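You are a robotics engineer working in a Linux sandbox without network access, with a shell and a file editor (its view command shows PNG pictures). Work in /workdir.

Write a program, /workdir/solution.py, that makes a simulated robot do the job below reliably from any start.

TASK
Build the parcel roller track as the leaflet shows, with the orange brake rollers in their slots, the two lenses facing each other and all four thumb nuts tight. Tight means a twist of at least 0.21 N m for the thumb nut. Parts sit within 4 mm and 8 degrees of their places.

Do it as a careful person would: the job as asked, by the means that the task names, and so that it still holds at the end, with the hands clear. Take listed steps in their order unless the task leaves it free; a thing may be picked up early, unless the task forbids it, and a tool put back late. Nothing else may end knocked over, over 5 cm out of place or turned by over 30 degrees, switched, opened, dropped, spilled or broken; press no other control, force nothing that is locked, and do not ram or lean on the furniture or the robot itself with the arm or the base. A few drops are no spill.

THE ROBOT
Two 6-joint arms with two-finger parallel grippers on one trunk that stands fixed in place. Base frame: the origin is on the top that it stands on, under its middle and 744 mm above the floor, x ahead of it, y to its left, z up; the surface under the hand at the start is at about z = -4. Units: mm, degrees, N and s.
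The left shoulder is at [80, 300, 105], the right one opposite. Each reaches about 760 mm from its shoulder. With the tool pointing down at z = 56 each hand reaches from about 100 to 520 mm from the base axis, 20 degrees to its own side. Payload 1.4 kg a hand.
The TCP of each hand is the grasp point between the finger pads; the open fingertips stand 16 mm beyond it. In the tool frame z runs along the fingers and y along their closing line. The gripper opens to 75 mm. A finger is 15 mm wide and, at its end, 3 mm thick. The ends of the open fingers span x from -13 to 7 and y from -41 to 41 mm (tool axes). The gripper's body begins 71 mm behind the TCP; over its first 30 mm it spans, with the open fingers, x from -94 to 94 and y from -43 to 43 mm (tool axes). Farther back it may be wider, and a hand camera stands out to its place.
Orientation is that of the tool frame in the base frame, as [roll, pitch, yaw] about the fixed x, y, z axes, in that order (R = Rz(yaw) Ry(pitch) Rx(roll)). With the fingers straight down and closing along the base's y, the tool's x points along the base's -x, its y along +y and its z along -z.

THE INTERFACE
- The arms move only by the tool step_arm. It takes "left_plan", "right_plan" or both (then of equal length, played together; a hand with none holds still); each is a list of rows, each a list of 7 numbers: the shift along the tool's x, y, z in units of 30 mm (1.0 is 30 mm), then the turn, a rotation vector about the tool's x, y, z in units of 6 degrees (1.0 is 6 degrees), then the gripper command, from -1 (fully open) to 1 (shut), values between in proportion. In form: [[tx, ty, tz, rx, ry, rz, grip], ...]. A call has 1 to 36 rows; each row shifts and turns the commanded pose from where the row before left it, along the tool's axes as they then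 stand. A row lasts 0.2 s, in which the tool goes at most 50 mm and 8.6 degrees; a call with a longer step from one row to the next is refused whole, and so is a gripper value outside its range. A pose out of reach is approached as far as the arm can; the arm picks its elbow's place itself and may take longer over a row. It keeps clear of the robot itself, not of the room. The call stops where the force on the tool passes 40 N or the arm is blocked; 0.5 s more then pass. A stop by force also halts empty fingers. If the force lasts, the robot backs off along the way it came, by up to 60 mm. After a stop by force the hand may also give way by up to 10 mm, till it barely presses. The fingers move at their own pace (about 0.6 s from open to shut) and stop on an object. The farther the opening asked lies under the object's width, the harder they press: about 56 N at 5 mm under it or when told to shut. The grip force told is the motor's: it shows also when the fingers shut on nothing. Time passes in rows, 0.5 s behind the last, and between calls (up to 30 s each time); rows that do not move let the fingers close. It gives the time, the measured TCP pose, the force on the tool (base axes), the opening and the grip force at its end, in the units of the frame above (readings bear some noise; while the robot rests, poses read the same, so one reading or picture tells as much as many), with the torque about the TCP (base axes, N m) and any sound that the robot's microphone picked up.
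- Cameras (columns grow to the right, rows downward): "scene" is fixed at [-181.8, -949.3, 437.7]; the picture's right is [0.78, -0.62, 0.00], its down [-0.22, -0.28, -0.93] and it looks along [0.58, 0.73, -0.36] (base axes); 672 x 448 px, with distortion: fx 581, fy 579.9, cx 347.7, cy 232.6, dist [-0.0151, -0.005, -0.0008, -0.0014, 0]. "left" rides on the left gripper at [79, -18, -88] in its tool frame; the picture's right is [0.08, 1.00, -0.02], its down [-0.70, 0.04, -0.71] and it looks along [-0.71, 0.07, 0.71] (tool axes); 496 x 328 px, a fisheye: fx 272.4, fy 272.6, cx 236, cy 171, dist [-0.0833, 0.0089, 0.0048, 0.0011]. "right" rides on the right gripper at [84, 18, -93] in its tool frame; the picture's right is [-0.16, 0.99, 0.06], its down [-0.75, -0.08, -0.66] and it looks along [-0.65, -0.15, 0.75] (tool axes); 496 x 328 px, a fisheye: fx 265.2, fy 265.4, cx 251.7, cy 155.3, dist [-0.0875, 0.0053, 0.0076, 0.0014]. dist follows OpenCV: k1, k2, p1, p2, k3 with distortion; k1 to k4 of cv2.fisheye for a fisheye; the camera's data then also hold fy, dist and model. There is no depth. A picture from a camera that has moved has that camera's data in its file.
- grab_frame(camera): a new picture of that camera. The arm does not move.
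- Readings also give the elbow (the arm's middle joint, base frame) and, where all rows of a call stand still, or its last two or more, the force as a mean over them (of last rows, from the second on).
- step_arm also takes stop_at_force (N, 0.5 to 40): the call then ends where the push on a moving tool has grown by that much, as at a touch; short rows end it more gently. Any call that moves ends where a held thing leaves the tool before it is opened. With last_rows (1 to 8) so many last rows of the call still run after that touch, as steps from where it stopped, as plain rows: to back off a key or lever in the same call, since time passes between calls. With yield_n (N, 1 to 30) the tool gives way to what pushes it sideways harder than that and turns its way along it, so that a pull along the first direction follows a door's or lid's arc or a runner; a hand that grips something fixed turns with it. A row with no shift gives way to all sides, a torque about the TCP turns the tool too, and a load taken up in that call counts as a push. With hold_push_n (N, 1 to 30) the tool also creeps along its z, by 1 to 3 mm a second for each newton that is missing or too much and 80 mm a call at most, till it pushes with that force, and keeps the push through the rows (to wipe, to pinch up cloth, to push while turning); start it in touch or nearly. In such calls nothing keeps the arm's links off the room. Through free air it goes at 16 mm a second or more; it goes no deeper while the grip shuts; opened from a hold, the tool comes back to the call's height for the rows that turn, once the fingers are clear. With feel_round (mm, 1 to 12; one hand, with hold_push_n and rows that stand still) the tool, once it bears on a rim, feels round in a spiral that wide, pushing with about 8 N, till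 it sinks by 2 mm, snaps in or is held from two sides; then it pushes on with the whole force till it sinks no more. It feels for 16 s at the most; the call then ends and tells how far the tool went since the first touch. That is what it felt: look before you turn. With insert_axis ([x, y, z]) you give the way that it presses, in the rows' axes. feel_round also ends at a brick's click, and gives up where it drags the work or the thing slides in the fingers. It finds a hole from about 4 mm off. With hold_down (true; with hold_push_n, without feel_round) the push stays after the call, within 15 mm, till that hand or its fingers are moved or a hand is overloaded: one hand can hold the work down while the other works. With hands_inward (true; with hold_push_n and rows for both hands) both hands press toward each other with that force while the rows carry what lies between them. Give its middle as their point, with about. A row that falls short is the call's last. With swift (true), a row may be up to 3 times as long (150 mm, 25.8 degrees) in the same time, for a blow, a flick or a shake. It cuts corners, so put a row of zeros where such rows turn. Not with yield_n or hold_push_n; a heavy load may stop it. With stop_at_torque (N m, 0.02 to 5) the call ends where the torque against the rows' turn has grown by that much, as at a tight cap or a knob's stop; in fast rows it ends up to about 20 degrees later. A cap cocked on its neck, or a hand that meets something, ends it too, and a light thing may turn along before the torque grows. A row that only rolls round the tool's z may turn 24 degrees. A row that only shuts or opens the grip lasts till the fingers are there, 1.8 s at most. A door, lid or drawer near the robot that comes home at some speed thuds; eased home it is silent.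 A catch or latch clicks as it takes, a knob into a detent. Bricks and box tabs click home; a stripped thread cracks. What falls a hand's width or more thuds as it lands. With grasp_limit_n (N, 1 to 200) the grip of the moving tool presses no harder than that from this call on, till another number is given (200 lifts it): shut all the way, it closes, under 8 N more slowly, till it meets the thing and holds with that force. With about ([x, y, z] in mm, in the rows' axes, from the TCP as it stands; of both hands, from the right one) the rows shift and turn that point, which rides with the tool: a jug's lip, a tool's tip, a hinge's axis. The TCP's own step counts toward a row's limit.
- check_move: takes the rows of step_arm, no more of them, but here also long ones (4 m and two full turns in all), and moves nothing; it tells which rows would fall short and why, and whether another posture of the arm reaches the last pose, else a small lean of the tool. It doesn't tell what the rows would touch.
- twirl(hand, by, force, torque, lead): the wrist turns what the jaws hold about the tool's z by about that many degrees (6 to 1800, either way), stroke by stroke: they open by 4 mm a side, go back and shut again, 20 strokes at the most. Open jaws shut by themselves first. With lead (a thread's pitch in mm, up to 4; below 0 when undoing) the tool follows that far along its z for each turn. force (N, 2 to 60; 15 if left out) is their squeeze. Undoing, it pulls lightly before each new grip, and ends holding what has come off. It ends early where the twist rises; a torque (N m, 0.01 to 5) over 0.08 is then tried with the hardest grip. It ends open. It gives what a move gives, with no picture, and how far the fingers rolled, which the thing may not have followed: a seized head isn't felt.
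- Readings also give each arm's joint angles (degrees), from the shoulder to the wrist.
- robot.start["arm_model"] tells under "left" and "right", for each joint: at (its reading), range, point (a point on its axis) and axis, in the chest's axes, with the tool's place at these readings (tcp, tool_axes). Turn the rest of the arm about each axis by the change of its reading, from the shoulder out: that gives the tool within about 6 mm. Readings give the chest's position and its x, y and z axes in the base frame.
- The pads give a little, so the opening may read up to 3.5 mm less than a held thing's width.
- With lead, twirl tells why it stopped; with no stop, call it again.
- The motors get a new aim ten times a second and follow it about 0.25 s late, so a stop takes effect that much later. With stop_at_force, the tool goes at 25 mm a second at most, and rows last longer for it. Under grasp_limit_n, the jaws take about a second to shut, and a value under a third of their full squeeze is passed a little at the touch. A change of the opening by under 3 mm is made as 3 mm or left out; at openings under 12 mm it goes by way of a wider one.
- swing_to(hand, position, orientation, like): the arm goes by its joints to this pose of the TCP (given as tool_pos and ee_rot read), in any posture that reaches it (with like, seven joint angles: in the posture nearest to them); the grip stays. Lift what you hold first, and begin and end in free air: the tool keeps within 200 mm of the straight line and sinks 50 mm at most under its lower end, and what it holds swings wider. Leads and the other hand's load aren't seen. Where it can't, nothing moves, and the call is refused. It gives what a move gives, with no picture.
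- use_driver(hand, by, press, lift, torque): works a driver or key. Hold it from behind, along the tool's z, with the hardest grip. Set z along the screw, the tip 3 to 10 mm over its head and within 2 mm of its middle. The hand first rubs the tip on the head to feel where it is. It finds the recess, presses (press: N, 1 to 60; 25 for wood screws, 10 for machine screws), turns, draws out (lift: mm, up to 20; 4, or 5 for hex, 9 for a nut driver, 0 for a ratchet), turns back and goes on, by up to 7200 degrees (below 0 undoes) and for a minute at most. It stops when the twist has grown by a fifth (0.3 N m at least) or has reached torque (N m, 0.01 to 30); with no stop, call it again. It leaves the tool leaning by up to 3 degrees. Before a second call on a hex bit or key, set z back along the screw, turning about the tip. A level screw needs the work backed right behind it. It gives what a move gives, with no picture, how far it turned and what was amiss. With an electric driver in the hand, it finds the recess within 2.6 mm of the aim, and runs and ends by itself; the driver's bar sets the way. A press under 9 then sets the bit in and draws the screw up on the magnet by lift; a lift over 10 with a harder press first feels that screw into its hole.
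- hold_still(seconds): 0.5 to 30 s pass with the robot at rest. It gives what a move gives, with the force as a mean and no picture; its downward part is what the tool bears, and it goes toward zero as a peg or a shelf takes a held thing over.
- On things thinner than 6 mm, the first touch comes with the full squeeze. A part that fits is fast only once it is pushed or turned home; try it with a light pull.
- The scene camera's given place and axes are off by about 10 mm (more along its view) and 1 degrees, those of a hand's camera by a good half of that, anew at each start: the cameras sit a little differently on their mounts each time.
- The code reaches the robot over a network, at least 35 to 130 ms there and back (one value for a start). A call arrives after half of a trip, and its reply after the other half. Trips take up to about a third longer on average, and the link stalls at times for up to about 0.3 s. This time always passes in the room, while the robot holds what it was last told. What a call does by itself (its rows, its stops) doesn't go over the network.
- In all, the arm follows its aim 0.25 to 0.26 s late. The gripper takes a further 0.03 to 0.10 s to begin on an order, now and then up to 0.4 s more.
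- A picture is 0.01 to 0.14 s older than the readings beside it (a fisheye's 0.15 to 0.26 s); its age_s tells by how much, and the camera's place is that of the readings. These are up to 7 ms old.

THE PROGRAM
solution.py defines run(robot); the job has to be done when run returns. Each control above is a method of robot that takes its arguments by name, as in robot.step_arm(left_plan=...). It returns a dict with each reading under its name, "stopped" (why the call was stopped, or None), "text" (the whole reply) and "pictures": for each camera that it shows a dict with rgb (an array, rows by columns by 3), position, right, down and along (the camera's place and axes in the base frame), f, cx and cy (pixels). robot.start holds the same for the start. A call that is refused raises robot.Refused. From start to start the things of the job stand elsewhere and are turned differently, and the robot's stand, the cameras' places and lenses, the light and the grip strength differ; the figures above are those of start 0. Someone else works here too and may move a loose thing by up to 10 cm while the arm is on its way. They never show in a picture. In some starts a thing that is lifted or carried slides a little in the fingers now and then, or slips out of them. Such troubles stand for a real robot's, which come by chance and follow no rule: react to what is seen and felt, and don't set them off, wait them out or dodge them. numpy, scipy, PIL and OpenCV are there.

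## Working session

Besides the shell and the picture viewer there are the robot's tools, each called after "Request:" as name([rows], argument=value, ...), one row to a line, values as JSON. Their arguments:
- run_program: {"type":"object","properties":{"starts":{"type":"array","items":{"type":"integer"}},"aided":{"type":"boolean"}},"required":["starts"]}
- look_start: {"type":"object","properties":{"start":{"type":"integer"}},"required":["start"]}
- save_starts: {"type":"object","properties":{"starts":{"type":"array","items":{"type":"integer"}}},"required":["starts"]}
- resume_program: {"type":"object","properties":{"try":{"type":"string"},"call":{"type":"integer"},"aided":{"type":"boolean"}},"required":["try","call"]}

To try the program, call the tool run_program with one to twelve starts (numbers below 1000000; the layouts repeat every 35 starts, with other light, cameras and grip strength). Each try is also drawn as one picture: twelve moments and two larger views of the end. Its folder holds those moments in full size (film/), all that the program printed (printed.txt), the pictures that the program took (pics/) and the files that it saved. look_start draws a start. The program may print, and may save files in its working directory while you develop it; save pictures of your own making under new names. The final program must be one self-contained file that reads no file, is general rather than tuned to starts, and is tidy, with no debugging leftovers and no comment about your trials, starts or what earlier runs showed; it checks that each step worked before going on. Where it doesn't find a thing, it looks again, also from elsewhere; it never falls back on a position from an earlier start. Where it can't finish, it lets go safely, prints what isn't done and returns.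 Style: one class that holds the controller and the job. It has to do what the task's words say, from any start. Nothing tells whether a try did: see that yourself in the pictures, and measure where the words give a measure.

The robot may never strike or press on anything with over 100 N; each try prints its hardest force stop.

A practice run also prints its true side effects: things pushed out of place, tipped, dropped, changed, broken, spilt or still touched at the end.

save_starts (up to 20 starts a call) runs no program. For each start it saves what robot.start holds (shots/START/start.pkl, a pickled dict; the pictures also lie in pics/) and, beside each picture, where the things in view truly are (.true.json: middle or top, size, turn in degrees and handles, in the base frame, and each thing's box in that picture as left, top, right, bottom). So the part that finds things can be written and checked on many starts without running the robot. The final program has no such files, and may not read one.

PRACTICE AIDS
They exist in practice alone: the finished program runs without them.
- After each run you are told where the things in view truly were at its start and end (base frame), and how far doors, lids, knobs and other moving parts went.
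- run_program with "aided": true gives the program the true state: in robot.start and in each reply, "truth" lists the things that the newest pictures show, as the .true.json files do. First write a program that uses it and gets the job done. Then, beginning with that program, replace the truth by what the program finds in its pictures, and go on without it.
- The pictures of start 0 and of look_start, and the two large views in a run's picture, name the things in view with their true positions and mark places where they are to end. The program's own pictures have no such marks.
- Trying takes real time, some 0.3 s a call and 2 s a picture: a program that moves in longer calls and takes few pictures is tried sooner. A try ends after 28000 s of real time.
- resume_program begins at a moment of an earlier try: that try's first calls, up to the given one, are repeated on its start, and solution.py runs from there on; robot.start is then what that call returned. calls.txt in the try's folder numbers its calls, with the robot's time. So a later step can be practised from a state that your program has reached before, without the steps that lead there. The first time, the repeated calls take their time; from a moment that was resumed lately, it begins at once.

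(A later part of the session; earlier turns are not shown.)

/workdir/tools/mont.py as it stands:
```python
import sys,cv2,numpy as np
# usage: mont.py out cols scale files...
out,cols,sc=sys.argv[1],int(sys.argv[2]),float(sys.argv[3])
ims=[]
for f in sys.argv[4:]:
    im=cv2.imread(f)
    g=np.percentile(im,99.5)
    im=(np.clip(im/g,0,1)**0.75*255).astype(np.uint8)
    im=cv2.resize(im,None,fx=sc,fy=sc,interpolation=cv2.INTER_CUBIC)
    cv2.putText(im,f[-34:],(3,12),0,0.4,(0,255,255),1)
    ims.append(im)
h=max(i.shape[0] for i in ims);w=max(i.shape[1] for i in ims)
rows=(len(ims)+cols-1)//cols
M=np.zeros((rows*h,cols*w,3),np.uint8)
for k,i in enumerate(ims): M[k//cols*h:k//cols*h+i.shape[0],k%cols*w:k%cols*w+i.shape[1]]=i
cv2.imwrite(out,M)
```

View /workdir/runs/004_start0/film.png

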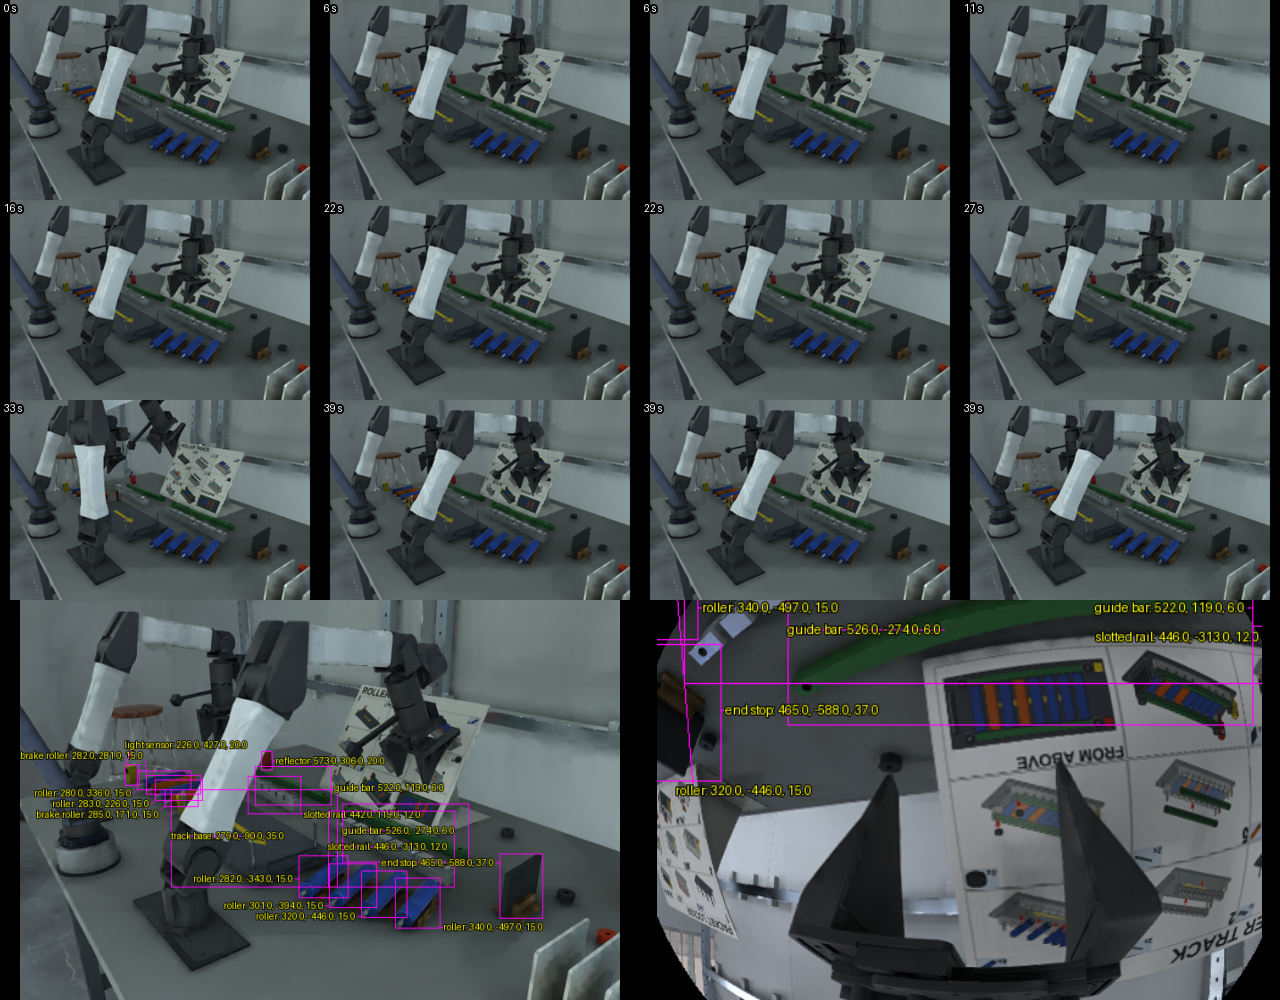

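```bash
cd /workdir; sed -i 's/    im=cv2.imread(f)/    im=cv2.imread(f)\n    if "ROT" in __import__("os").environ: im=im[::-1,::-1]/' tools/mont.py; ROT=1 python3 tools/mont.py tmp/a.png 2 2 runs/004_start0/pics/{051,056,058,061}_right.png
```

```text
(no output)
```

View /workdir/tmp/a.png

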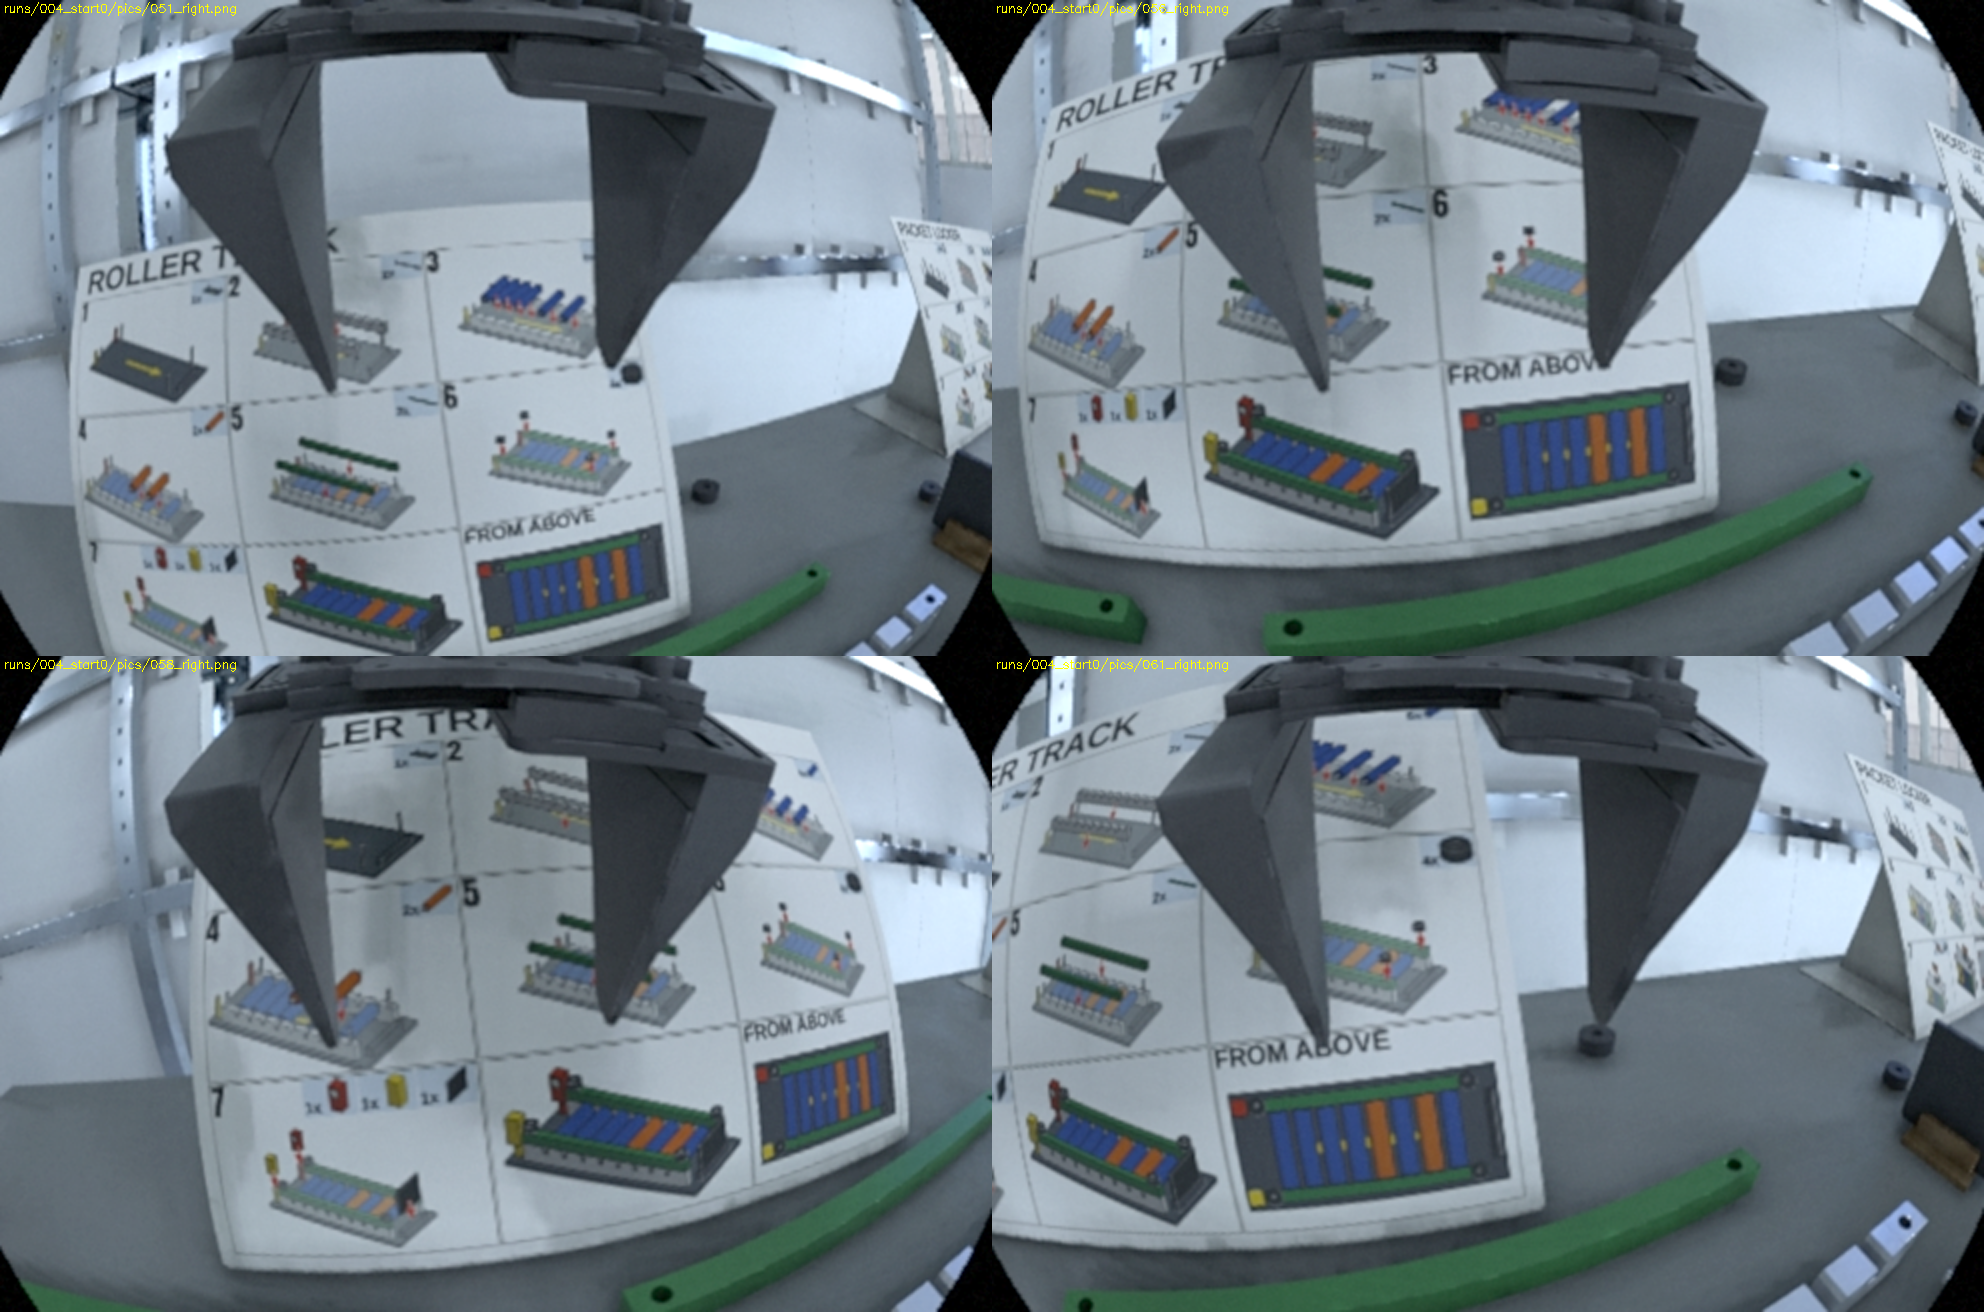

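```bash
cd /workdir; ROT=1 python3 tools/mont.py tmp/a.png 4 1 shots/{2..21}/pics/000_right.png
```

```text
(no output)
```

View /workdir/tmp/a.png

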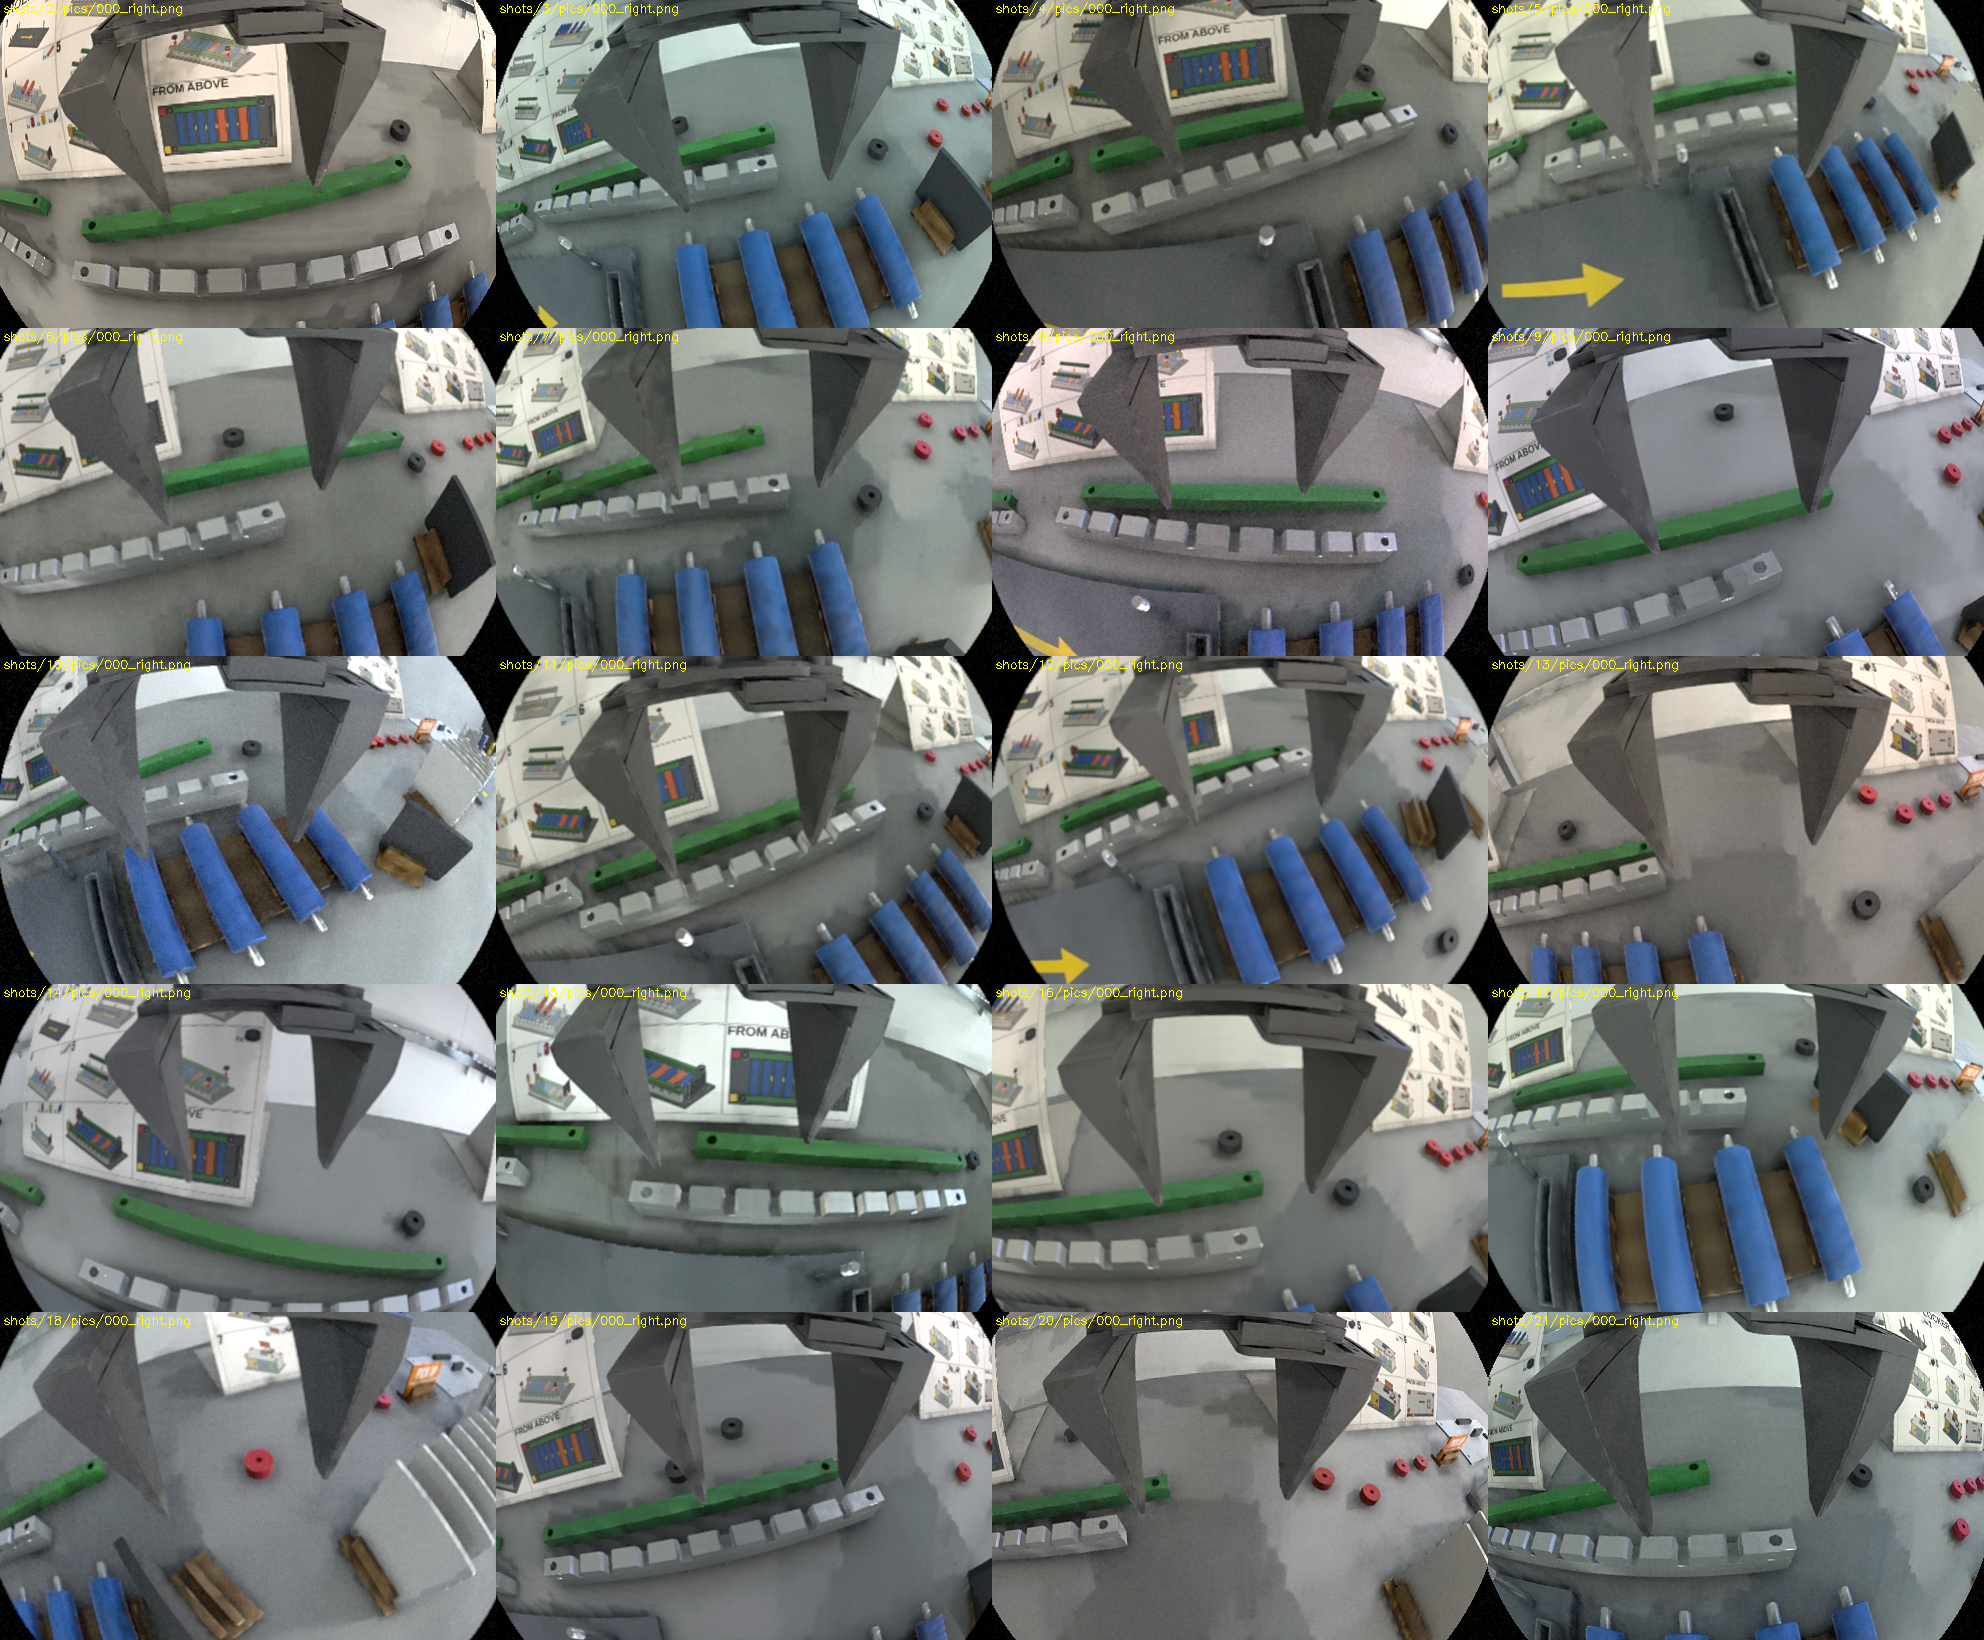

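```bash
cd /workdir; mkdir -p exp; cat > exp/lib0.py <<'E'
import numpy as np, time, pickle, cv2
from scipy.spatial.transform import Rotation as Ro
J=[0,1,3,4,5,6]
def pose(p=(0,0,0),R=None):
    T=np.eye(4);T[:3,3]=p
    if R is not None:T[:3,:3]=R
    return T
def rot(v): return cv2.Rodrigues(np.radians(np.asarray(v,float)))[0]
def rotvec(R): return np.degrees(Ro.from_matrix(R).as_rotvec())
def inv(T): return pose(-T[:3,:3].T@T[:3,3],T[:3,:3].T)
DOWN=np.diag([-1.,1,-1])
def down(yaw,lean=0): return rot([0,0,yaw])@rot([0,-lean,0])@DOWN
class Ctl:
    def __init__(s,robot):
        s.robot=robot;s.st=dict(robot.start);s.model=robot.start.get('arm_model');s.log=[];s.pics=[]
        s.cmd={h:s.tool(h) for h in('left','right')};s.grip={'left':-1,'right':-1}
    def tool(s,h): return pose(s.st[h+'_tool_pos'],Ro.from_euler('xyz',s.st[h+'_ee_rot'],degrees=True).as_matrix())
    def q(s,h): return np.array(s.st[h+'_joint angles'])[J]
    def fk(s,h,q,jac=False):
        m=s.model[h];T=pose([0,0,105]);ax=[];pt=[]
        for k,j in enumerate(J):
            a=np.array(m['axis'][j]);a/=np.linalg.norm(a);p=np.array(m['point'][j])
            ax.append(T[:3,:3]@a);pt.append(T[:3,:3]@p+T[:3,3])
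            R=rot(a*(q[k]-m['at'][j]));T=T@pose(p-R@p,R)
        T=T@pose(m['tcp'],Ro.from_matrix(np.array(m['tool_axes']).T).as_matrix())
        if jac:
            ax=np.array(ax);return T,np.vstack([np.radians(np.cross(ax,T[:3,3]-np.array(pt))).T,ax.T])
        return T
    def ik(s,h,T,q=None):
        q=s.q(h) if q is None else q.copy()
        for i in range(40):
            F,Jc=s.fk(h,q,True);e=np.r_[T[:3,3]-F[:3,3],rotvec(T[:3,:3]@F[:3,:3].T)]
            d=np.linalg.lstsq(Jc,e,rcond=None)[0];q=q+d*min(1,20/max(np.abs(d).max(),1e-9))
            if np.abs(d).max()<1e-3:break
        return q
    def call(s,name,tag='',**k):
        t=time.time();r=getattr(s.robot,name)(**k);s.st.update(r)
        s.log.append(dict(name=name,tag=tag,args=k,cmd={h:c.copy() for h,c in s.cmd.items()},dt=time.time()-t,r={a:b for a,b in r.items() if a!='pictures'}));return r
    def path(s,h,Ts,step=30,turn=7,tag='',**k):
        rows=[];C=s.cmd[h]
        for T in Ts:
            dp=T[:3,3]-C[:3,3];dr=rotvec(T[:3,:3]@C[:3,:3].T)
            n=int(max(1,np.ceil(np.linalg.norm(dp)/step),np.ceil(np.linalg.norm(dr)/turn)));C0=C
            for i in range(1,n+1):
                N=pose(C0[:3,3]+dp*i/n,rot(dr*i/n)@C0[:3,:3]);D=inv(C)@N
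                rows.append([*map(float,D[:3,3]/30),*map(float,rotvec(D[:3,:3])/6),s.grip[h]]);C=N
        s.cmd[h]=C
        for i in range(0,len(rows),36):
            r=s.call('step_arm',tag,**{h+'_plan':rows[i:i+36]},**k)
            if r['stopped']: print('STOP',r['stopped']);break
        return r
    def snap(s,h,tag=''):
        r=s.robot.grab_frame(camera=h);p=dict(r['pictures'][h]);p.update(hand=h,tag=tag,st={a:b for a,b in s.st.items() if a!='pictures'},truth=r.get('truth'));s.pics.append(p);return p
    def save(s): pickle.dump(dict(log=s.log,pics=s.pics,model=s.model),open('rec.pkl','wb'))
E
cat exp/lib0.py - > solution.py <<'E'
def run(robot):
    import os
    c=Ctl(robot);np.set_printoptions(precision=2,suppress=True,linewidth=200)
    t0=time.time()
    h='right'
    c.path('left',[pose([300,420,150],down(30))])
    T0=pose([300,-60,125],down(90));c.path(h,[T0]);q0=c.ik(h,T0)
    print('q0',q0)
    for j in range(6):
        out=[]
        for d in [-3,*np.arange(-2.5,2.6,0.5),*np.arange(2,-2.6,-0.5),0]:
            q=q0.copy();q[j]+=d;c.path(h,[c.fk(h,q)],tag=f'j{j}');out.append((d,(c.ik(h,c.tool(h))-q0)[j]))
        print(j);print(np.array(out).T)
    rng=np.random.default_rng(0)
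    for k in range(8):
        T=pose(T0[:3,3]+rng.uniform(-1,1,3)*[60,60,10],down(90+rng.uniform(-20,20)));c.path(h,[T]);q=c.ik(h,T)
        a=c.ik(h,c.tool(h))-q;e=c.tool(h)[:3,3]-T[:3,3]
        c.call('hold_still',seconds=2);b=c.ik(h,c.tool(h))-q;f=c.st[h+'_ft_force']
        c.path(h,[c.fk(h,q+np.array([1,1,-1,1.5,1.5,1.5])*A*(-1)**i) for i,A in enumerate(np.linspace(1.8,0,16))],step=50,turn=8.5)
        print(a,e,b,f,'dither',c.ik(h,c.tool(h))-q,c.tool(h)[:3,3]-T[:3,3])
    print('time',time.time()-t0,len(c.log))
    c.save()
E
```

```text
(no output)
```

Request:
run_program(starts=[11,12,9])

```text
start 11: the program ran to its end; ended at 171 s after 164 calls; force stops 0; side effects: none; picture: runs/005_start11/film.png
truly, at the start (base frame, mm): track base middle [298.0, -90.0, 40.0], turned -88.0 degrees; slotted rail middle [436.0, 57.0, 17.0], turned -79.0 degrees; guide bar middle [496.0, 135.0, 10.0], turned -87.0 degrees; slotted rail middle [439.0, -302.0, 17.0], turned -84.0 degrees; guide bar middle [497.0, -301.0, 10.0], turned -84.0 degrees; roller middle [274.0, 342.0, 19.0], turned -88.0 degrees; roller middle [308.0, -522.0, 19.0], turned -84.0 degrees; roller middle [277.0, 226.0, 19.0], turned -88.0 degrees; roller middle [289.0, -349.0, 19.0], turned -84.0 degrees; brake roller middle [278.0, 168.0, 19.0], turned -88.0 degrees; roller middle [302.0, -465.0, 19.0], turned -84.0 degrees; brake roller middle [275.0, 284.0, 19.0], turned -88.0 degrees; roller middle [296.0, -407.0, 19.0], turned -84.0 degrees; end stop middle [374.0, -617.0, 43.0], turned 98.0 degrees; light sensor middle [215.0, 413.0, 25.0], turned 64.0 degrees; reflector middle [396.0, 363.0, 25.0], turned 131.0 degrees
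truly, at the end (base frame, mm): track base middle [298.0, -90.0, 40.0], turned -88.0 degrees; slotted rail middle [436.0, 57.0, 17.0], turned -79.0 degrees; guide bar middle [496.0, 135.0, 10.0], turned -87.0 degrees; slotted rail middle [439.0, -302.0, 17.0], turned -84.0 degrees; guide bar middle [497.0, -301.0, 10.0], turned -84.0 degrees; roller middle [274.0, 342.0, 19.0], turned -88.0 degrees; roller middle [308.0, -522.0, 19.0], turned -84.0 degrees; roller middle [277.0, 226.0, 19.0], turned -88.0 degrees; roller middle [289.0, -349.0, 19.0], turned -84.0 degrees; brake roller middle [278.0, 168.0, 19.0], turned -88.0 degrees; roller middle [302.0, -465.0, 19.0], turned -84.0 degrees; brake roller middle [275.0, 284.0, 19.0], turned -88.0 degrees; roller middle [296.0, -407.0, 19.0], turned -84.0 degrees; end stop middle [374.0, -617.0, 43.0], turned 98.0 degrees; light sensor middle [215.0, 413.0, 25.0], turned 64.0 degrees; reflector middle [396.0, 363.0, 25.0], turned 131.0 degrees
   1.5   1.    0.5   0.   -0.5  -1.   -1.5  -2.   -2.5   0.  ]
 [-2.05 -2.03 -2.03 -2.07 -1.78 -1.12 -0.75 -0.08  0.71  0.97  1.18  1.81  1.83  1.74  1.51  1.46  0.91  0.52  0.32 -0.65 -0.77 -1.81 -0.59]]
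3
[[-3.   -2.5  -2.   -1.5  -1.   -0.5   0.    0.5   1.    1.5   2.    2.5   2.    1.5   1.    0.5   0.   -0.5  -1.   -1.5  -2.   -2.5   0.  ]
 [-1.76 -2.15 -2.15 -2.   -2.06 -1.43 -1.1  -0.6  -0.03  0.64  0.77  1.17  1.3   1.17  1.1   1.    0.31  0.08 -0.39 -0.84 -0.99 -1.6  -1.22]]
4
[[-3.   -2.5  -2.   -1.5  -1.   -0.5   0.    0.5   1.    1.5   2.    2.5   2.    1.5   1.    0.5   0.   -0.5  -1.   -1.5  -2.   -2.5   0.  ]
 [-1.78 -2.3  -2.23 -2.16 -1.66 -1.16 -0.6  -0.1   0.04  0.68  1.24  1.74  1.82  1.68  1.67  1.39  0.95  0.31 -0.39 -0.61 -1.12 -1.47 -0.69]]
5
[[-3.   -2.5  -2.   -1.5  -1.   -0.5   0.    0.5   1.    1.5   2.    2.5   2.    1.5   1.    0.5   0.   -0.5  -1.   -1.5  -2.   -2.5   0.  ]
 [-1.55 -1.95 -1.87 -1.82 -1.79 -1.5  -1.17 -0.37 -0.06  0.47  0.97  1.31  1.51  1.52  1.43  1.43  0.92  0.43 -0.06 -0.66 -1.16 -1.64 -1.04]]
[ 0.3  -0.25 -1.11  0.93 -0.24 -1.64] [-0.04  1.83  6.08] [ 0.28 -0.35 -1.    0.68 -0.24 -0.85] [0.3, 1.1, 1.8] dither [-0.01 -0.34 -0.64  0.17  0.03  0.05] [1.36 1.13 4.38]
[-0.41 -1.87  2.33 -2.09  0.03  1.68] [ 1.11 -1.93  2.47] [-0.38 -1.7   2.02 -1.38  0.02  0.7 ] [-3.1, -3.4, -2.3] dither [-0.38 -1.7   2.02 -1.38  0.02  0.7 ] [ 0.51 -3.13  2.87]
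[-0.31 -0.28  0.62 -1.51 -0.01 -2.3 ] [ 5.87  1.39 -1.52] [-0.25 -0.17  0.42 -1.32  0.06 -0.54] [1.2, 2.4, 2.4] dither [-0.04 -0.33  1.5  -1.51  0.1  -0.23] [ 1.37  0.59 -4.32]
[0.64 0.51 0.44 0.48 0.42 2.98] [-6.29  0.57 -3.89] [0.49 0.5  0.44 0.12 0.43 1.62] [2.9, 2.0, 1.6] dither [ 0.47  0.3   0.85 -0.5   0.78  0.8 ] [-1.59 -0.03 -4.79]
[-0.   -2.26  3.18 -1.85  0.65  1.5 ] [-3.08 -4.58  1.01] [ 0.06 -2.18  2.84 -1.52  0.71  1.26] [-2.7, -3.6, -1.9] dither [ 0.37 -1.35  2.   -0.79  0.93  0.68] [-3.28 -3.18  0.71]
[ 0.18  0.78 -0.48  0.68  0.86  1.38] [ 0.   -1.41 -0.61] [ 0.14  0.85 -0.56  0.61  0.79  1.34] [1.5, 2.2, 1.7] dither [ 0.65  0.13  0.7  -0.43  0.9   0.94] [-1.5  -0.41 -3.01]
[ 1.   -1.38  2.24 -2.07  0.88  3.12] [-4.75  1.46 -1.54] [ 1.01 -1.42  2.3  -1.39  0.89  1.84] [-1.6, -2.4, -1.8] dither [ 0.53 -0.52  1.19 -0.45  0.79  0.86] [-2.95 -1.64 -1.54]
[ 0.26 -1.46  2.05 -1.58  0.75 -1.79] [ 0.93 -1.36  0.53] [ 0.26 -1.52  2.15 -1.32  0.74 -0.38] [-3.4, -2.9, -2.0] dither [ 0.47 -0.82  1.27 -0.66  0.96  0.62] [-1.87 -1.26  0.23]
time 93.21676564216614 164

start 12: the program ran to its end; ended at 167 s after 164 calls; force stops 0; side effects: none; picture: runs/005_start12/film.png
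truly, at the start (base frame, mm): track base middle [310.0, -28.0, 37.0], turned -81.0 degrees; slotted rail middle [425.0, 151.0, 14.0], turned -87.0 degrees; guide bar middle [482.0, 231.0, 6.0], turned -85.0 degrees; slotted rail middle [495.0, -225.0, 14.0], turned -73.0 degrees; guide bar middle [546.0, -200.0, 6.0], turned -81.0 degrees; roller middle [217.0, 409.0, 16.0], turned -97.0 degrees; roller middle [383.0, -441.0, 16.0], turned -82.0 degrees; roller middle [201.0, 293.0, 16.0], turned -97.0 degrees; roller middle [358.0, -266.0, 16.0], turned -82.0 degrees; brake roller middle [194.0, 234.0, 16.0], turned -97.0 degrees; roller middle [375.0, -383.0, 16.0], turned -82.0 degrees; brake roller middle [209.0, 351.0, 16.0], turned -97.0 degrees; roller middle [366.0, -324.0, 16.0], turned -82.0 degrees; end stop middle [401.0, -538.0, 40.0], turned 64.0 degrees; light sensor middle [537.0, 346.0, 22.0], turned -106.0 degrees; reflector middle [296.0, 491.0, 22.0], turned 105.0 degrees
truly, at the end (base frame, mm): track base middle [310.0, -28.0, 37.0], turned -81.0 degrees; slotted rail middle [425.0, 151.0, 14.0], turned -87.0 degrees; guide bar middle [482.0, 231.0, 6.0], turned -85.0 degrees; slotted rail middle [495.0, -225.0, 14.0], turned -73.0 degrees; guide bar middle [546.0, -200.0, 6.0], turned -81.0 degrees; roller middle [217.0, 409.0, 16.0], turned -97.0 degrees; roller middle [383.0, -441.0, 16.0], turned -82.0 degrees; roller middle [201.0, 293.0, 16.0], turned -97.0 degrees; roller middle [358.0, -266.0, 16.0], turned -82.0 degrees; brake roller middle [194.0, 234.0, 16.0], turned -97.0 degrees; roller middle [375.0, -383.0, 16.0], turned -82.0 degrees; brake roller middle [209.0, 351.0, 16.0], turned -97.0 degrees; roller middle [366.0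, -324.0, 16.0], turned -82.0 degrees; end stop middle [401.0, -538.0, 40.0], turned 64.0 degrees; light sensor middle [537.0, 346.0, 22.0], turned -106.0 degrees; reflector middle [296.0, 491.0, 22.0], turned 105.0 degrees
   2.    1.5   1.    0.5   0.   -0.5  -1.   -1.5  -2.   -2.5   0.  ]
 [-1.98 -1.99 -2.06 -1.94 -1.89 -1.61 -1.08 -0.47  0.31  0.89  0.94  1.61  1.6   1.56  1.52  1.46  1.04  0.69 -0.06 -0.28 -1.17 -1.93 -0.78]]
3
[[-3.   -2.5  -2.   -1.5  -1.   -0.5   0.    0.5   1.    1.5   2.    2.5   2.    1.5   1.    0.5   0.   -0.5  -1.   -1.5  -2.   -2.5   0.  ]
 [-1.38 -1.98 -1.94 -1.95 -1.86 -1.22 -1.3  -0.67 -0.02  0.29  0.78  1.46  1.59  1.61  1.53  1.55  1.08  0.43 -0.13 -0.54 -1.04 -1.59 -1.3 ]]
4
[[-3.   -2.5  -2.   -1.5  -1.   -0.5   0.    0.5   1.    1.5   2.    2.5   2.    1.5   1.    0.5   0.   -0.5  -1.   -1.5  -2.   -2.5   0.  ]
 [-1.91 -2.19 -2.05 -1.97 -1.91 -1.33 -0.91 -0.77 -0.19  0.37  0.87  1.37  1.51  1.37  1.29  1.29  1.01  0.29  0.01 -0.63 -1.05 -1.63 -1.28]]
5
[[-3.   -2.5  -2.   -1.5  -1.   -0.5   0.    0.5   1.    1.5   2.    2.5   2.    1.5   1.    0.5   0.   -0.5  -1.   -1.5  -2.   -2.5   0.  ]
 [-1.7  -2.1  -2.   -2.01 -1.82 -1.31 -0.83 -0.54 -0.08  0.45  0.85  1.47  1.47  1.49  1.47  1.38  0.87  0.35 -0.16 -0.65 -1.26 -1.71 -1.01]]
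[ 0.33 -0.09 -1.08  1.06 -0.63 -1.71] [-1.34  2.33  4.98] [ 0.33 -0.08 -1.04  0.87 -0.59 -0.61] [0.5, 1.8, 2.2] dither [ 0.07 -0.05 -0.7   0.4   0.04  0.03] [0.66 1.03 3.18]
[-0.36 -1.92  2.3  -2.08 -0.04  1.83] [ 0.61 -1.53  2.87] [-0.37 -1.82  2.06 -1.52 -0.05  0.82] [-2.4, -4.0, -1.9] dither [-0.37 -1.82  2.06 -1.52 -0.05  0.82] [ 0.41 -2.63  3.37]
[-0.41 -0.42  1.27 -1.47 -0.01 -1.6 ] [ 4.37 -0.71 -2.92] [-0.42 -0.39  1.23 -1.44 -0.1  -0.81] [1.3, 1.2, 1.5] dither [ 0.04 -0.55  1.43 -1.51  0.   -0.25] [ 0.87  1.19 -2.72]
[0.94 0.69 0.47 0.73 0.64 3.09] [-7.79  0.87 -4.69] [0.88 0.73 0.58 0.21 0.66 1.62] [2.9, 3.9, 2.0] dither [ 0.77  0.15  1.27 -0.49  1.24  1.  ] [-3.19 -0.63 -5.29]
[ 0.23 -2.03  3.26 -1.91  1.13  1.73] [-3.28 -4.38 -0.49] [ 0.27 -1.97  2.97 -1.47  1.18  1.66] [-2.5, -1.9, -0.9] dither [ 0.77 -1.43  2.3  -0.7   1.33  1.07] [-5.48 -3.18  0.31]
[ 0.42  0.73 -0.23  1.2   1.24  1.33] [-1.8  -3.91 -0.81] [ 0.4   0.71 -0.13  0.77  1.19  1.3 ] [1.2, 2.0, 1.1] dither [1.13 0.43 0.51 0.07 1.28 1.33] [-3.2  -0.51 -3.01]
[ 1.22 -1.95  2.94 -2.17  1.33  3.23] [-6.45 -0.44 -1.04] [ 1.24 -1.85  2.6  -1.32  1.39  1.95] [-2.7, -1.6, -1.9] dither [ 0.96 -0.54  1.13 -0.29  1.33  1.09] [-3.95 -1.14 -0.74]
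[ 0.71 -1.99  3.11 -1.88  1.31 -1.05] [-2.27 -2.46 -0.17] [ 0.75 -2.07  3.19 -1.71  1.3   0.3 ] [-2.5, -3.4, -2.2] dither [ 0.84 -1.24  2.16 -0.69  1.4   0.99] [-4.97 -2.86 -0.37]
time 90.78242468833923 164

start 9: the program ran to its end; ended at 169 s after 164 calls; force stops 0; side effects: none; picture: runs/005_start9/film.png
truly, at the start (base frame, mm): track base middle [232.0, 22.0, 39.0], turned -85.0 degrees; slotted rail middle [348.0, 261.0, 16.0], turned -79.0 degrees; guide bar middle [406.0, 260.0, 9.0], turned -76.0 degrees; slotted rail middle [379.0, -153.0, 16.0], turned -82.0 degrees; guide bar middle [464.0, -232.0, 9.0], turned -90.0 degrees; roller middle [189.0, 476.0, 19.0], turned -84.0 degrees; roller middle [277.0, -415.0, 19.0], turned -84.0 degrees; roller middle [202.0, 359.0, 19.0], turned -84.0 degrees; roller middle [257.0, -240.0, 19.0], turned -84.0 degrees; brake roller middle [208.0, 300.0, 19.0], turned -84.0 degrees; roller middle [271.0, -357.0, 19.0], turned -84.0 degrees; brake roller middle [195.0, 417.0, 19.0], turned -84.0 degrees; roller middle [264.0, -296.0, 19.0], turned -84.0 degrees; end stop middle [236.0, -505.0, 42.0], turned 114.0 degrees; light sensor middle [333.0, 548.0, 24.0], turned -63.0 degrees; reflector middle [29.0, 449.0, 24.0], turned 74.0 degrees
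truly, at the end (base frame, mm): track base middle [232.0, 22.0, 39.0], turned -85.0 degrees; slotted rail middle [348.0, 261.0, 16.0], turned -79.0 degrees; guide bar middle [406.0, 260.0, 9.0], turned -76.0 degrees; slotted rail middle [379.0, -153.0, 16.0], turned -82.0 degrees; guide bar middle [464.0, -232.0, 9.0], turned -90.0 degrees; roller middle [189.0, 476.0, 19.0], turned -84.0 degrees; roller middle [277.0, -415.0, 19.0], turned -84.0 degrees; roller middle [202.0, 359.0, 19.0], turned -84.0 degrees; roller middle [257.0, -240.0, 19.0], turned -84.0 degrees; brake roller middle [208.0, 300.0, 19.0], turned -84.0 degrees; roller middle [271.0, -357.0, 19.0], turned -84.0 degrees; brake roller middle [195.0, 417.0, 19.0], turned -84.0 degrees; roller middle [264.0, -296.0, 19.0], turned -84.0 degrees; end stop middle [236.0, -505.0, 42.0], turned 114.0 degrees; light sensor middle [333.0, 548.0, 24.0], turned -63.0 degrees; reflector middle [29.0, 449.0, 24.0], turned 74.0 degrees
    2.5   2.    1.5   1.    0.5   0.   -0.5  -1.   -1.5  -2.   -2.5   0.  ]
 [-1.72 -1.71 -1.75 -1.73 -1.71 -1.72 -1.06 -0.23  0.3   0.53  1.47  1.87  1.86  1.84  1.47  1.45  0.97  0.36  0.22 -0.24 -0.89 -1.23 -0.99]]
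3
[[-3.   -2.5  -2.   -1.5  -1.   -0.5   0.    0.5   1.    1.5   2.    2.5   2.    1.5   1.    0.5   0.   -0.5  -1.   -1.5  -2.   -2.5   0.  ]
 [-2.27 -2.57 -2.49 -2.44 -1.76 -1.11 -0.94 -0.19  0.15  0.43  0.76  1.2   1.22  1.21  1.07  0.96  0.97  0.26 -0.29 -0.93 -1.29 -1.69 -1.15]]
4
[[-3.   -2.5  -2.   -1.5  -1.   -0.5   0.    0.5   1.    1.5   2.    2.5   2.    1.5   1.    0.5   0.   -0.5  -1.   -1.5  -2.   -2.5   0.  ]
 [-1.87 -2.01 -2.01 -1.95 -1.8  -1.45 -1.09 -0.32  0.18  0.6   0.88  1.67  1.82  1.68  1.6   1.6   1.1   0.53  0.09 -0.54 -0.97 -1.61 -1.05]]
5
[[-3.   -2.5  -2.   -1.5  -1.   -0.5   0.    0.5   1.    1.5   2.    2.5   2.    1.5   1.    0.5   0.   -0.5  -1.   -1.5  -2.   -2.5   0.  ]
 [-1.72 -2.08 -2.05 -2.03 -1.93 -1.4  -0.75 -0.15  0.22  0.74  1.37  1.96  1.93  1.82  1.85  1.43  1.06  0.64  0.05 -0.35 -0.86 -1.46 -0.87]]
[ 0.69 -0.5  -0.99  0.76 -0.52 -1.35] [-2.14  4.33  6.78] [ 0.66 -0.54 -0.93  0.64 -0.56 -0.48] [0.1, 1.2, 1.1] dither [ 0.18 -0.13 -0.49  0.16  0.22  0.04] [0.66 1.23 2.68]
[-0.43 -1.94  2.45 -3.62  0.06  1.79] [5.01 2.57 1.97] [-0.39 -1.99  2.6  -3.72  0.01  0.93] [-2.5, -4.4, -3.0] dither [-0.39 -1.99  2.6  -3.72  0.01  0.93] [5.31 2.87 1.67]
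[-0.27 -0.11  0.52 -3.28  0.01 -2.04] [10.37  7.79 -3.22] [-0.24 -0.09  0.49 -3.27  0.08 -0.61] [1.0, 1.5, 0.4] dither [ 0.26 -0.17  1.4  -3.38  0.14 -0.11] [ 4.87  8.39 -6.22]
[0.66 0.57 0.82 0.61 0.48 2.91] [-7.79 -0.73 -5.49] [0.57 0.6  0.7  0.2  0.52 1.71] [2.2, 2.5, 1.2] dither [ 0.88  0.29  1.21 -0.49  1.3   1.21] [-3.39 -0.03 -5.79]
[ 0.29 -1.63  2.91 -1.95  1.13  1.88] [-2.48 -2.98 -1.59] [ 0.3  -1.63  2.92 -1.68  1.1   1.7 ] [-2.8, -2.9, -0.9] dither [ 0.71 -0.64  1.87 -0.77  1.31  1.02] [-3.78 -1.88 -2.89]
[ 0.49  0.91 -0.06  0.94  1.14  2.1 ] [-2.6  -3.21 -2.41] [0.47 0.89 0.01 0.39 1.11 2.07] [2.6, 1.6, 1.5] dither [ 1.14  0.67  0.65 -0.32  1.28  1.34] [-2.6   0.39 -4.81]
[ 0.79 -1.12  1.82 -1.17  1.34  2.2 ] [-3.55 -1.64 -0.64] [ 0.73 -1.09  1.76 -0.81  1.35  1.25] [-1.1, -0.2, -2.1] dither [ 0.89 -0.64  1.13 -0.27  1.38  1.12] [-3.65 -1.64 -0.14]
[ 0.35 -1.4   2.41 -1.56  1.35 -1.4 ] [ 0.63 -3.06 -0.87] [ 0.34 -1.42  2.4  -0.99  1.36 -0.01] [-2.8, -3.0, -3.1] dither [ 0.67 -0.8   1.74 -0.58  1.38  0.72] [-3.27 -2.66 -1.37]
time 92.9395866394043 164
```

```bash
cd /workdir; ls runs; cat runs/*_start11/printed.txt
```

```text
002_start1
004_start0
005_start11
005_start12
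005_start9
q0 [ 49.81  22.28  77.86  79.86  90.01 -40.19]
0
[[-3.   -2.5  -2.   -1.5  -1.   -0.5   0.    0.5   1.    1.5   2.    2.5   2.    1.5   1.    0.5   0.   -0.5  -1.   -1.5  -2.   -2.5   0.  ]
 [-2.86 -2.71 -2.51 -1.94 -1.57 -1.03 -0.27  0.12  0.61  0.98  1.49  1.95  1.85  1.7   1.41  0.78  0.34 -0.11 -0.67 -1.15 -1.73 -2.23 -0.57]]
1
[[-3.   -2.5  -2.   -1.5  -1.   -0.5   0.    0.5   1.    1.5   2.    2.5   2.    1.5   1.    0.5   0.   -0.5  -1.   -1.5  -2.   -2.5   0.  ]
 [-1.48 -1.69 -1.64 -1.62 -1.53 -1.55 -1.14 -0.84 -0.21  0.41  1.16  1.2   1.18  1.14  1.17  1.11  1.13  1.08  0.55  0.38 -0.   -0.31 -0.56]]
2
[[-3.   -2.5  -2.   -1.5  -1.   -0.5   0.    0.5   1.    1.5   2.    2.5   2.    1.5   1.    0.5   0.   -0.5  -1.   -1.5  -2.   -2.5   0.  ]
 [-2.05 -2.03 -2.03 -2.07 -1.78 -1.12 -0.75 -0.08  0.71  0.97  1.18  1.81  1.83  1.74  1.51  1.46  0.91  0.52  0.32 -0.65 -0.77 -1.81 -0.59]]
3
[[-3.   -2.5  -2.   -1.5  -1.   -0.5   0.    0.5   1.    1.5   2.    2.5   2.    1.5   1.    0.5   0.   -0.5  -1.   -1.5  -2.   -2.5   0.  ]
 [-1.76 -2.15 -2.15 -2.   -2.06 -1.43 -1.1  -0.6  -0.03  0.64  0.77  1.17  1.3   1.17  1.1   1.    0.31  0.08 -0.39 -0.84 -0.99 -1.6  -1.22]]
4
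[[-3.   -2.5  -2.   -1.5  -1.   -0.5   0.    0.5   1.    1.5   2.    2.5   2.    1.5   1.    0.5   0.   -0.5  -1.   -1.5  -2.   -2.5   0.  ]
 [-1.78 -2.3  -2.23 -2.16 -1.66 -1.16 -0.6  -0.1   0.04  0.68  1.24  1.74  1.82  1.68  1.67  1.39  0.95  0.31 -0.39 -0.61 -1.12 -1.47 -0.69]]
5
[[-3.   -2.5  -2.   -1.5  -1.   -0.5   0.    0.5   1.    1.5   2.    2.5   2.    1.5   1.    0.5   0.   -0.5  -1.   -1.5  -2.   -2.5   0.  ]
 [-1.55 -1.95 -1.87 -1.82 -1.79 -1.5  -1.17 -0.37 -0.06  0.47  0.97  1.31  1.51  1.52  1.43  1.43  0.92  0.43 -0.06 -0.66 -1.16 -1.64 -1.04]]
[ 0.3  -0.25 -1.11  0.93 -0.24 -1.64] [-0.04  1.83  6.08] [ 0.28 -0.35 -1.    0.68 -0.24 -0.85] [0.3, 1.1, 1.8] dither [-0.01 -0.34 -0.64  0.17  0.03  0.05] [1.36 1.13 4.38]
[-0.41 -1.87  2.33 -2.09  0.03  1.68] [ 1.11 -1.93  2.47] [-0.38 -1.7   2.02 -1.38  0.02  0.7 ] [-3.1, -3.4, -2.3] dither [-0.38 -1.7   2.02 -1.38  0.02  0.7 ] [ 0.51 -3.13  2.87]
[-0.31 -0.28  0.62 -1.51 -0.01 -2.3 ] [ 5.87  1.39 -1.52] [-0.25 -0.17  0.42 -1.32  0.06 -0.54] [1.2, 2.4, 2.4] dither [-0.04 -0.33  1.5  -1.51  0.1  -0.23] [ 1.37  0.59 -4.32]
[0.64 0.51 0.44 0.48 0.42 2.98] [-6.29  0.57 -3.89] [0.49 0.5  0.44 0.12 0.43 1.62] [2.9, 2.0, 1.6] dither [ 0.47  0.3   0.85 -0.5   0.78  0.8 ] [-1.59 -0.03 -4.79]
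[-0.   -2.26  3.18 -1.85  0.65  1.5 ] [-3.08 -4.58  1.01] [ 0.06 -2.18  2.84 -1.52  0.71  1.26] [-2.7, -3.6, -1.9] dither [ 0.37 -1.35  2.   -0.79  0.93  0.68] [-3.28 -3.18  0.71]
[ 0.18  0.78 -0.48  0.68  0.86  1.38] [ 0.   -1.41 -0.61] [ 0.14  0.85 -0.56  0.61  0.79  1.34] [1.5, 2.2, 1.7] dither [ 0.65  0.13  0.7  -0.43  0.9   0.94] [-1.5  -0.41 -3.01]
[ 1.   -1.38  2.24 -2.07  0.88  3.12] [-4.75  1.46 -1.54] [ 1.01 -1.42  2.3  -1.39  0.89  1.84] [-1.6, -2.4, -1.8] dither [ 0.53 -0.52  1.19 -0.45  0.79  0.86] [-2.95 -1.64 -1.54]
[ 0.26 -1.46  2.05 -1.58  0.75 -1.79] [ 0.93 -1.36  0.53] [ 0.26 -1.52  2.15 -1.32  0.74 -0.38] [-3.4, -2.9, -2.0] dither [ 0.47 -0.82  1.27 -0.66  0.96  0.62] [-1.87 -1.26  0.23]
time 93.21676564216614 164
```

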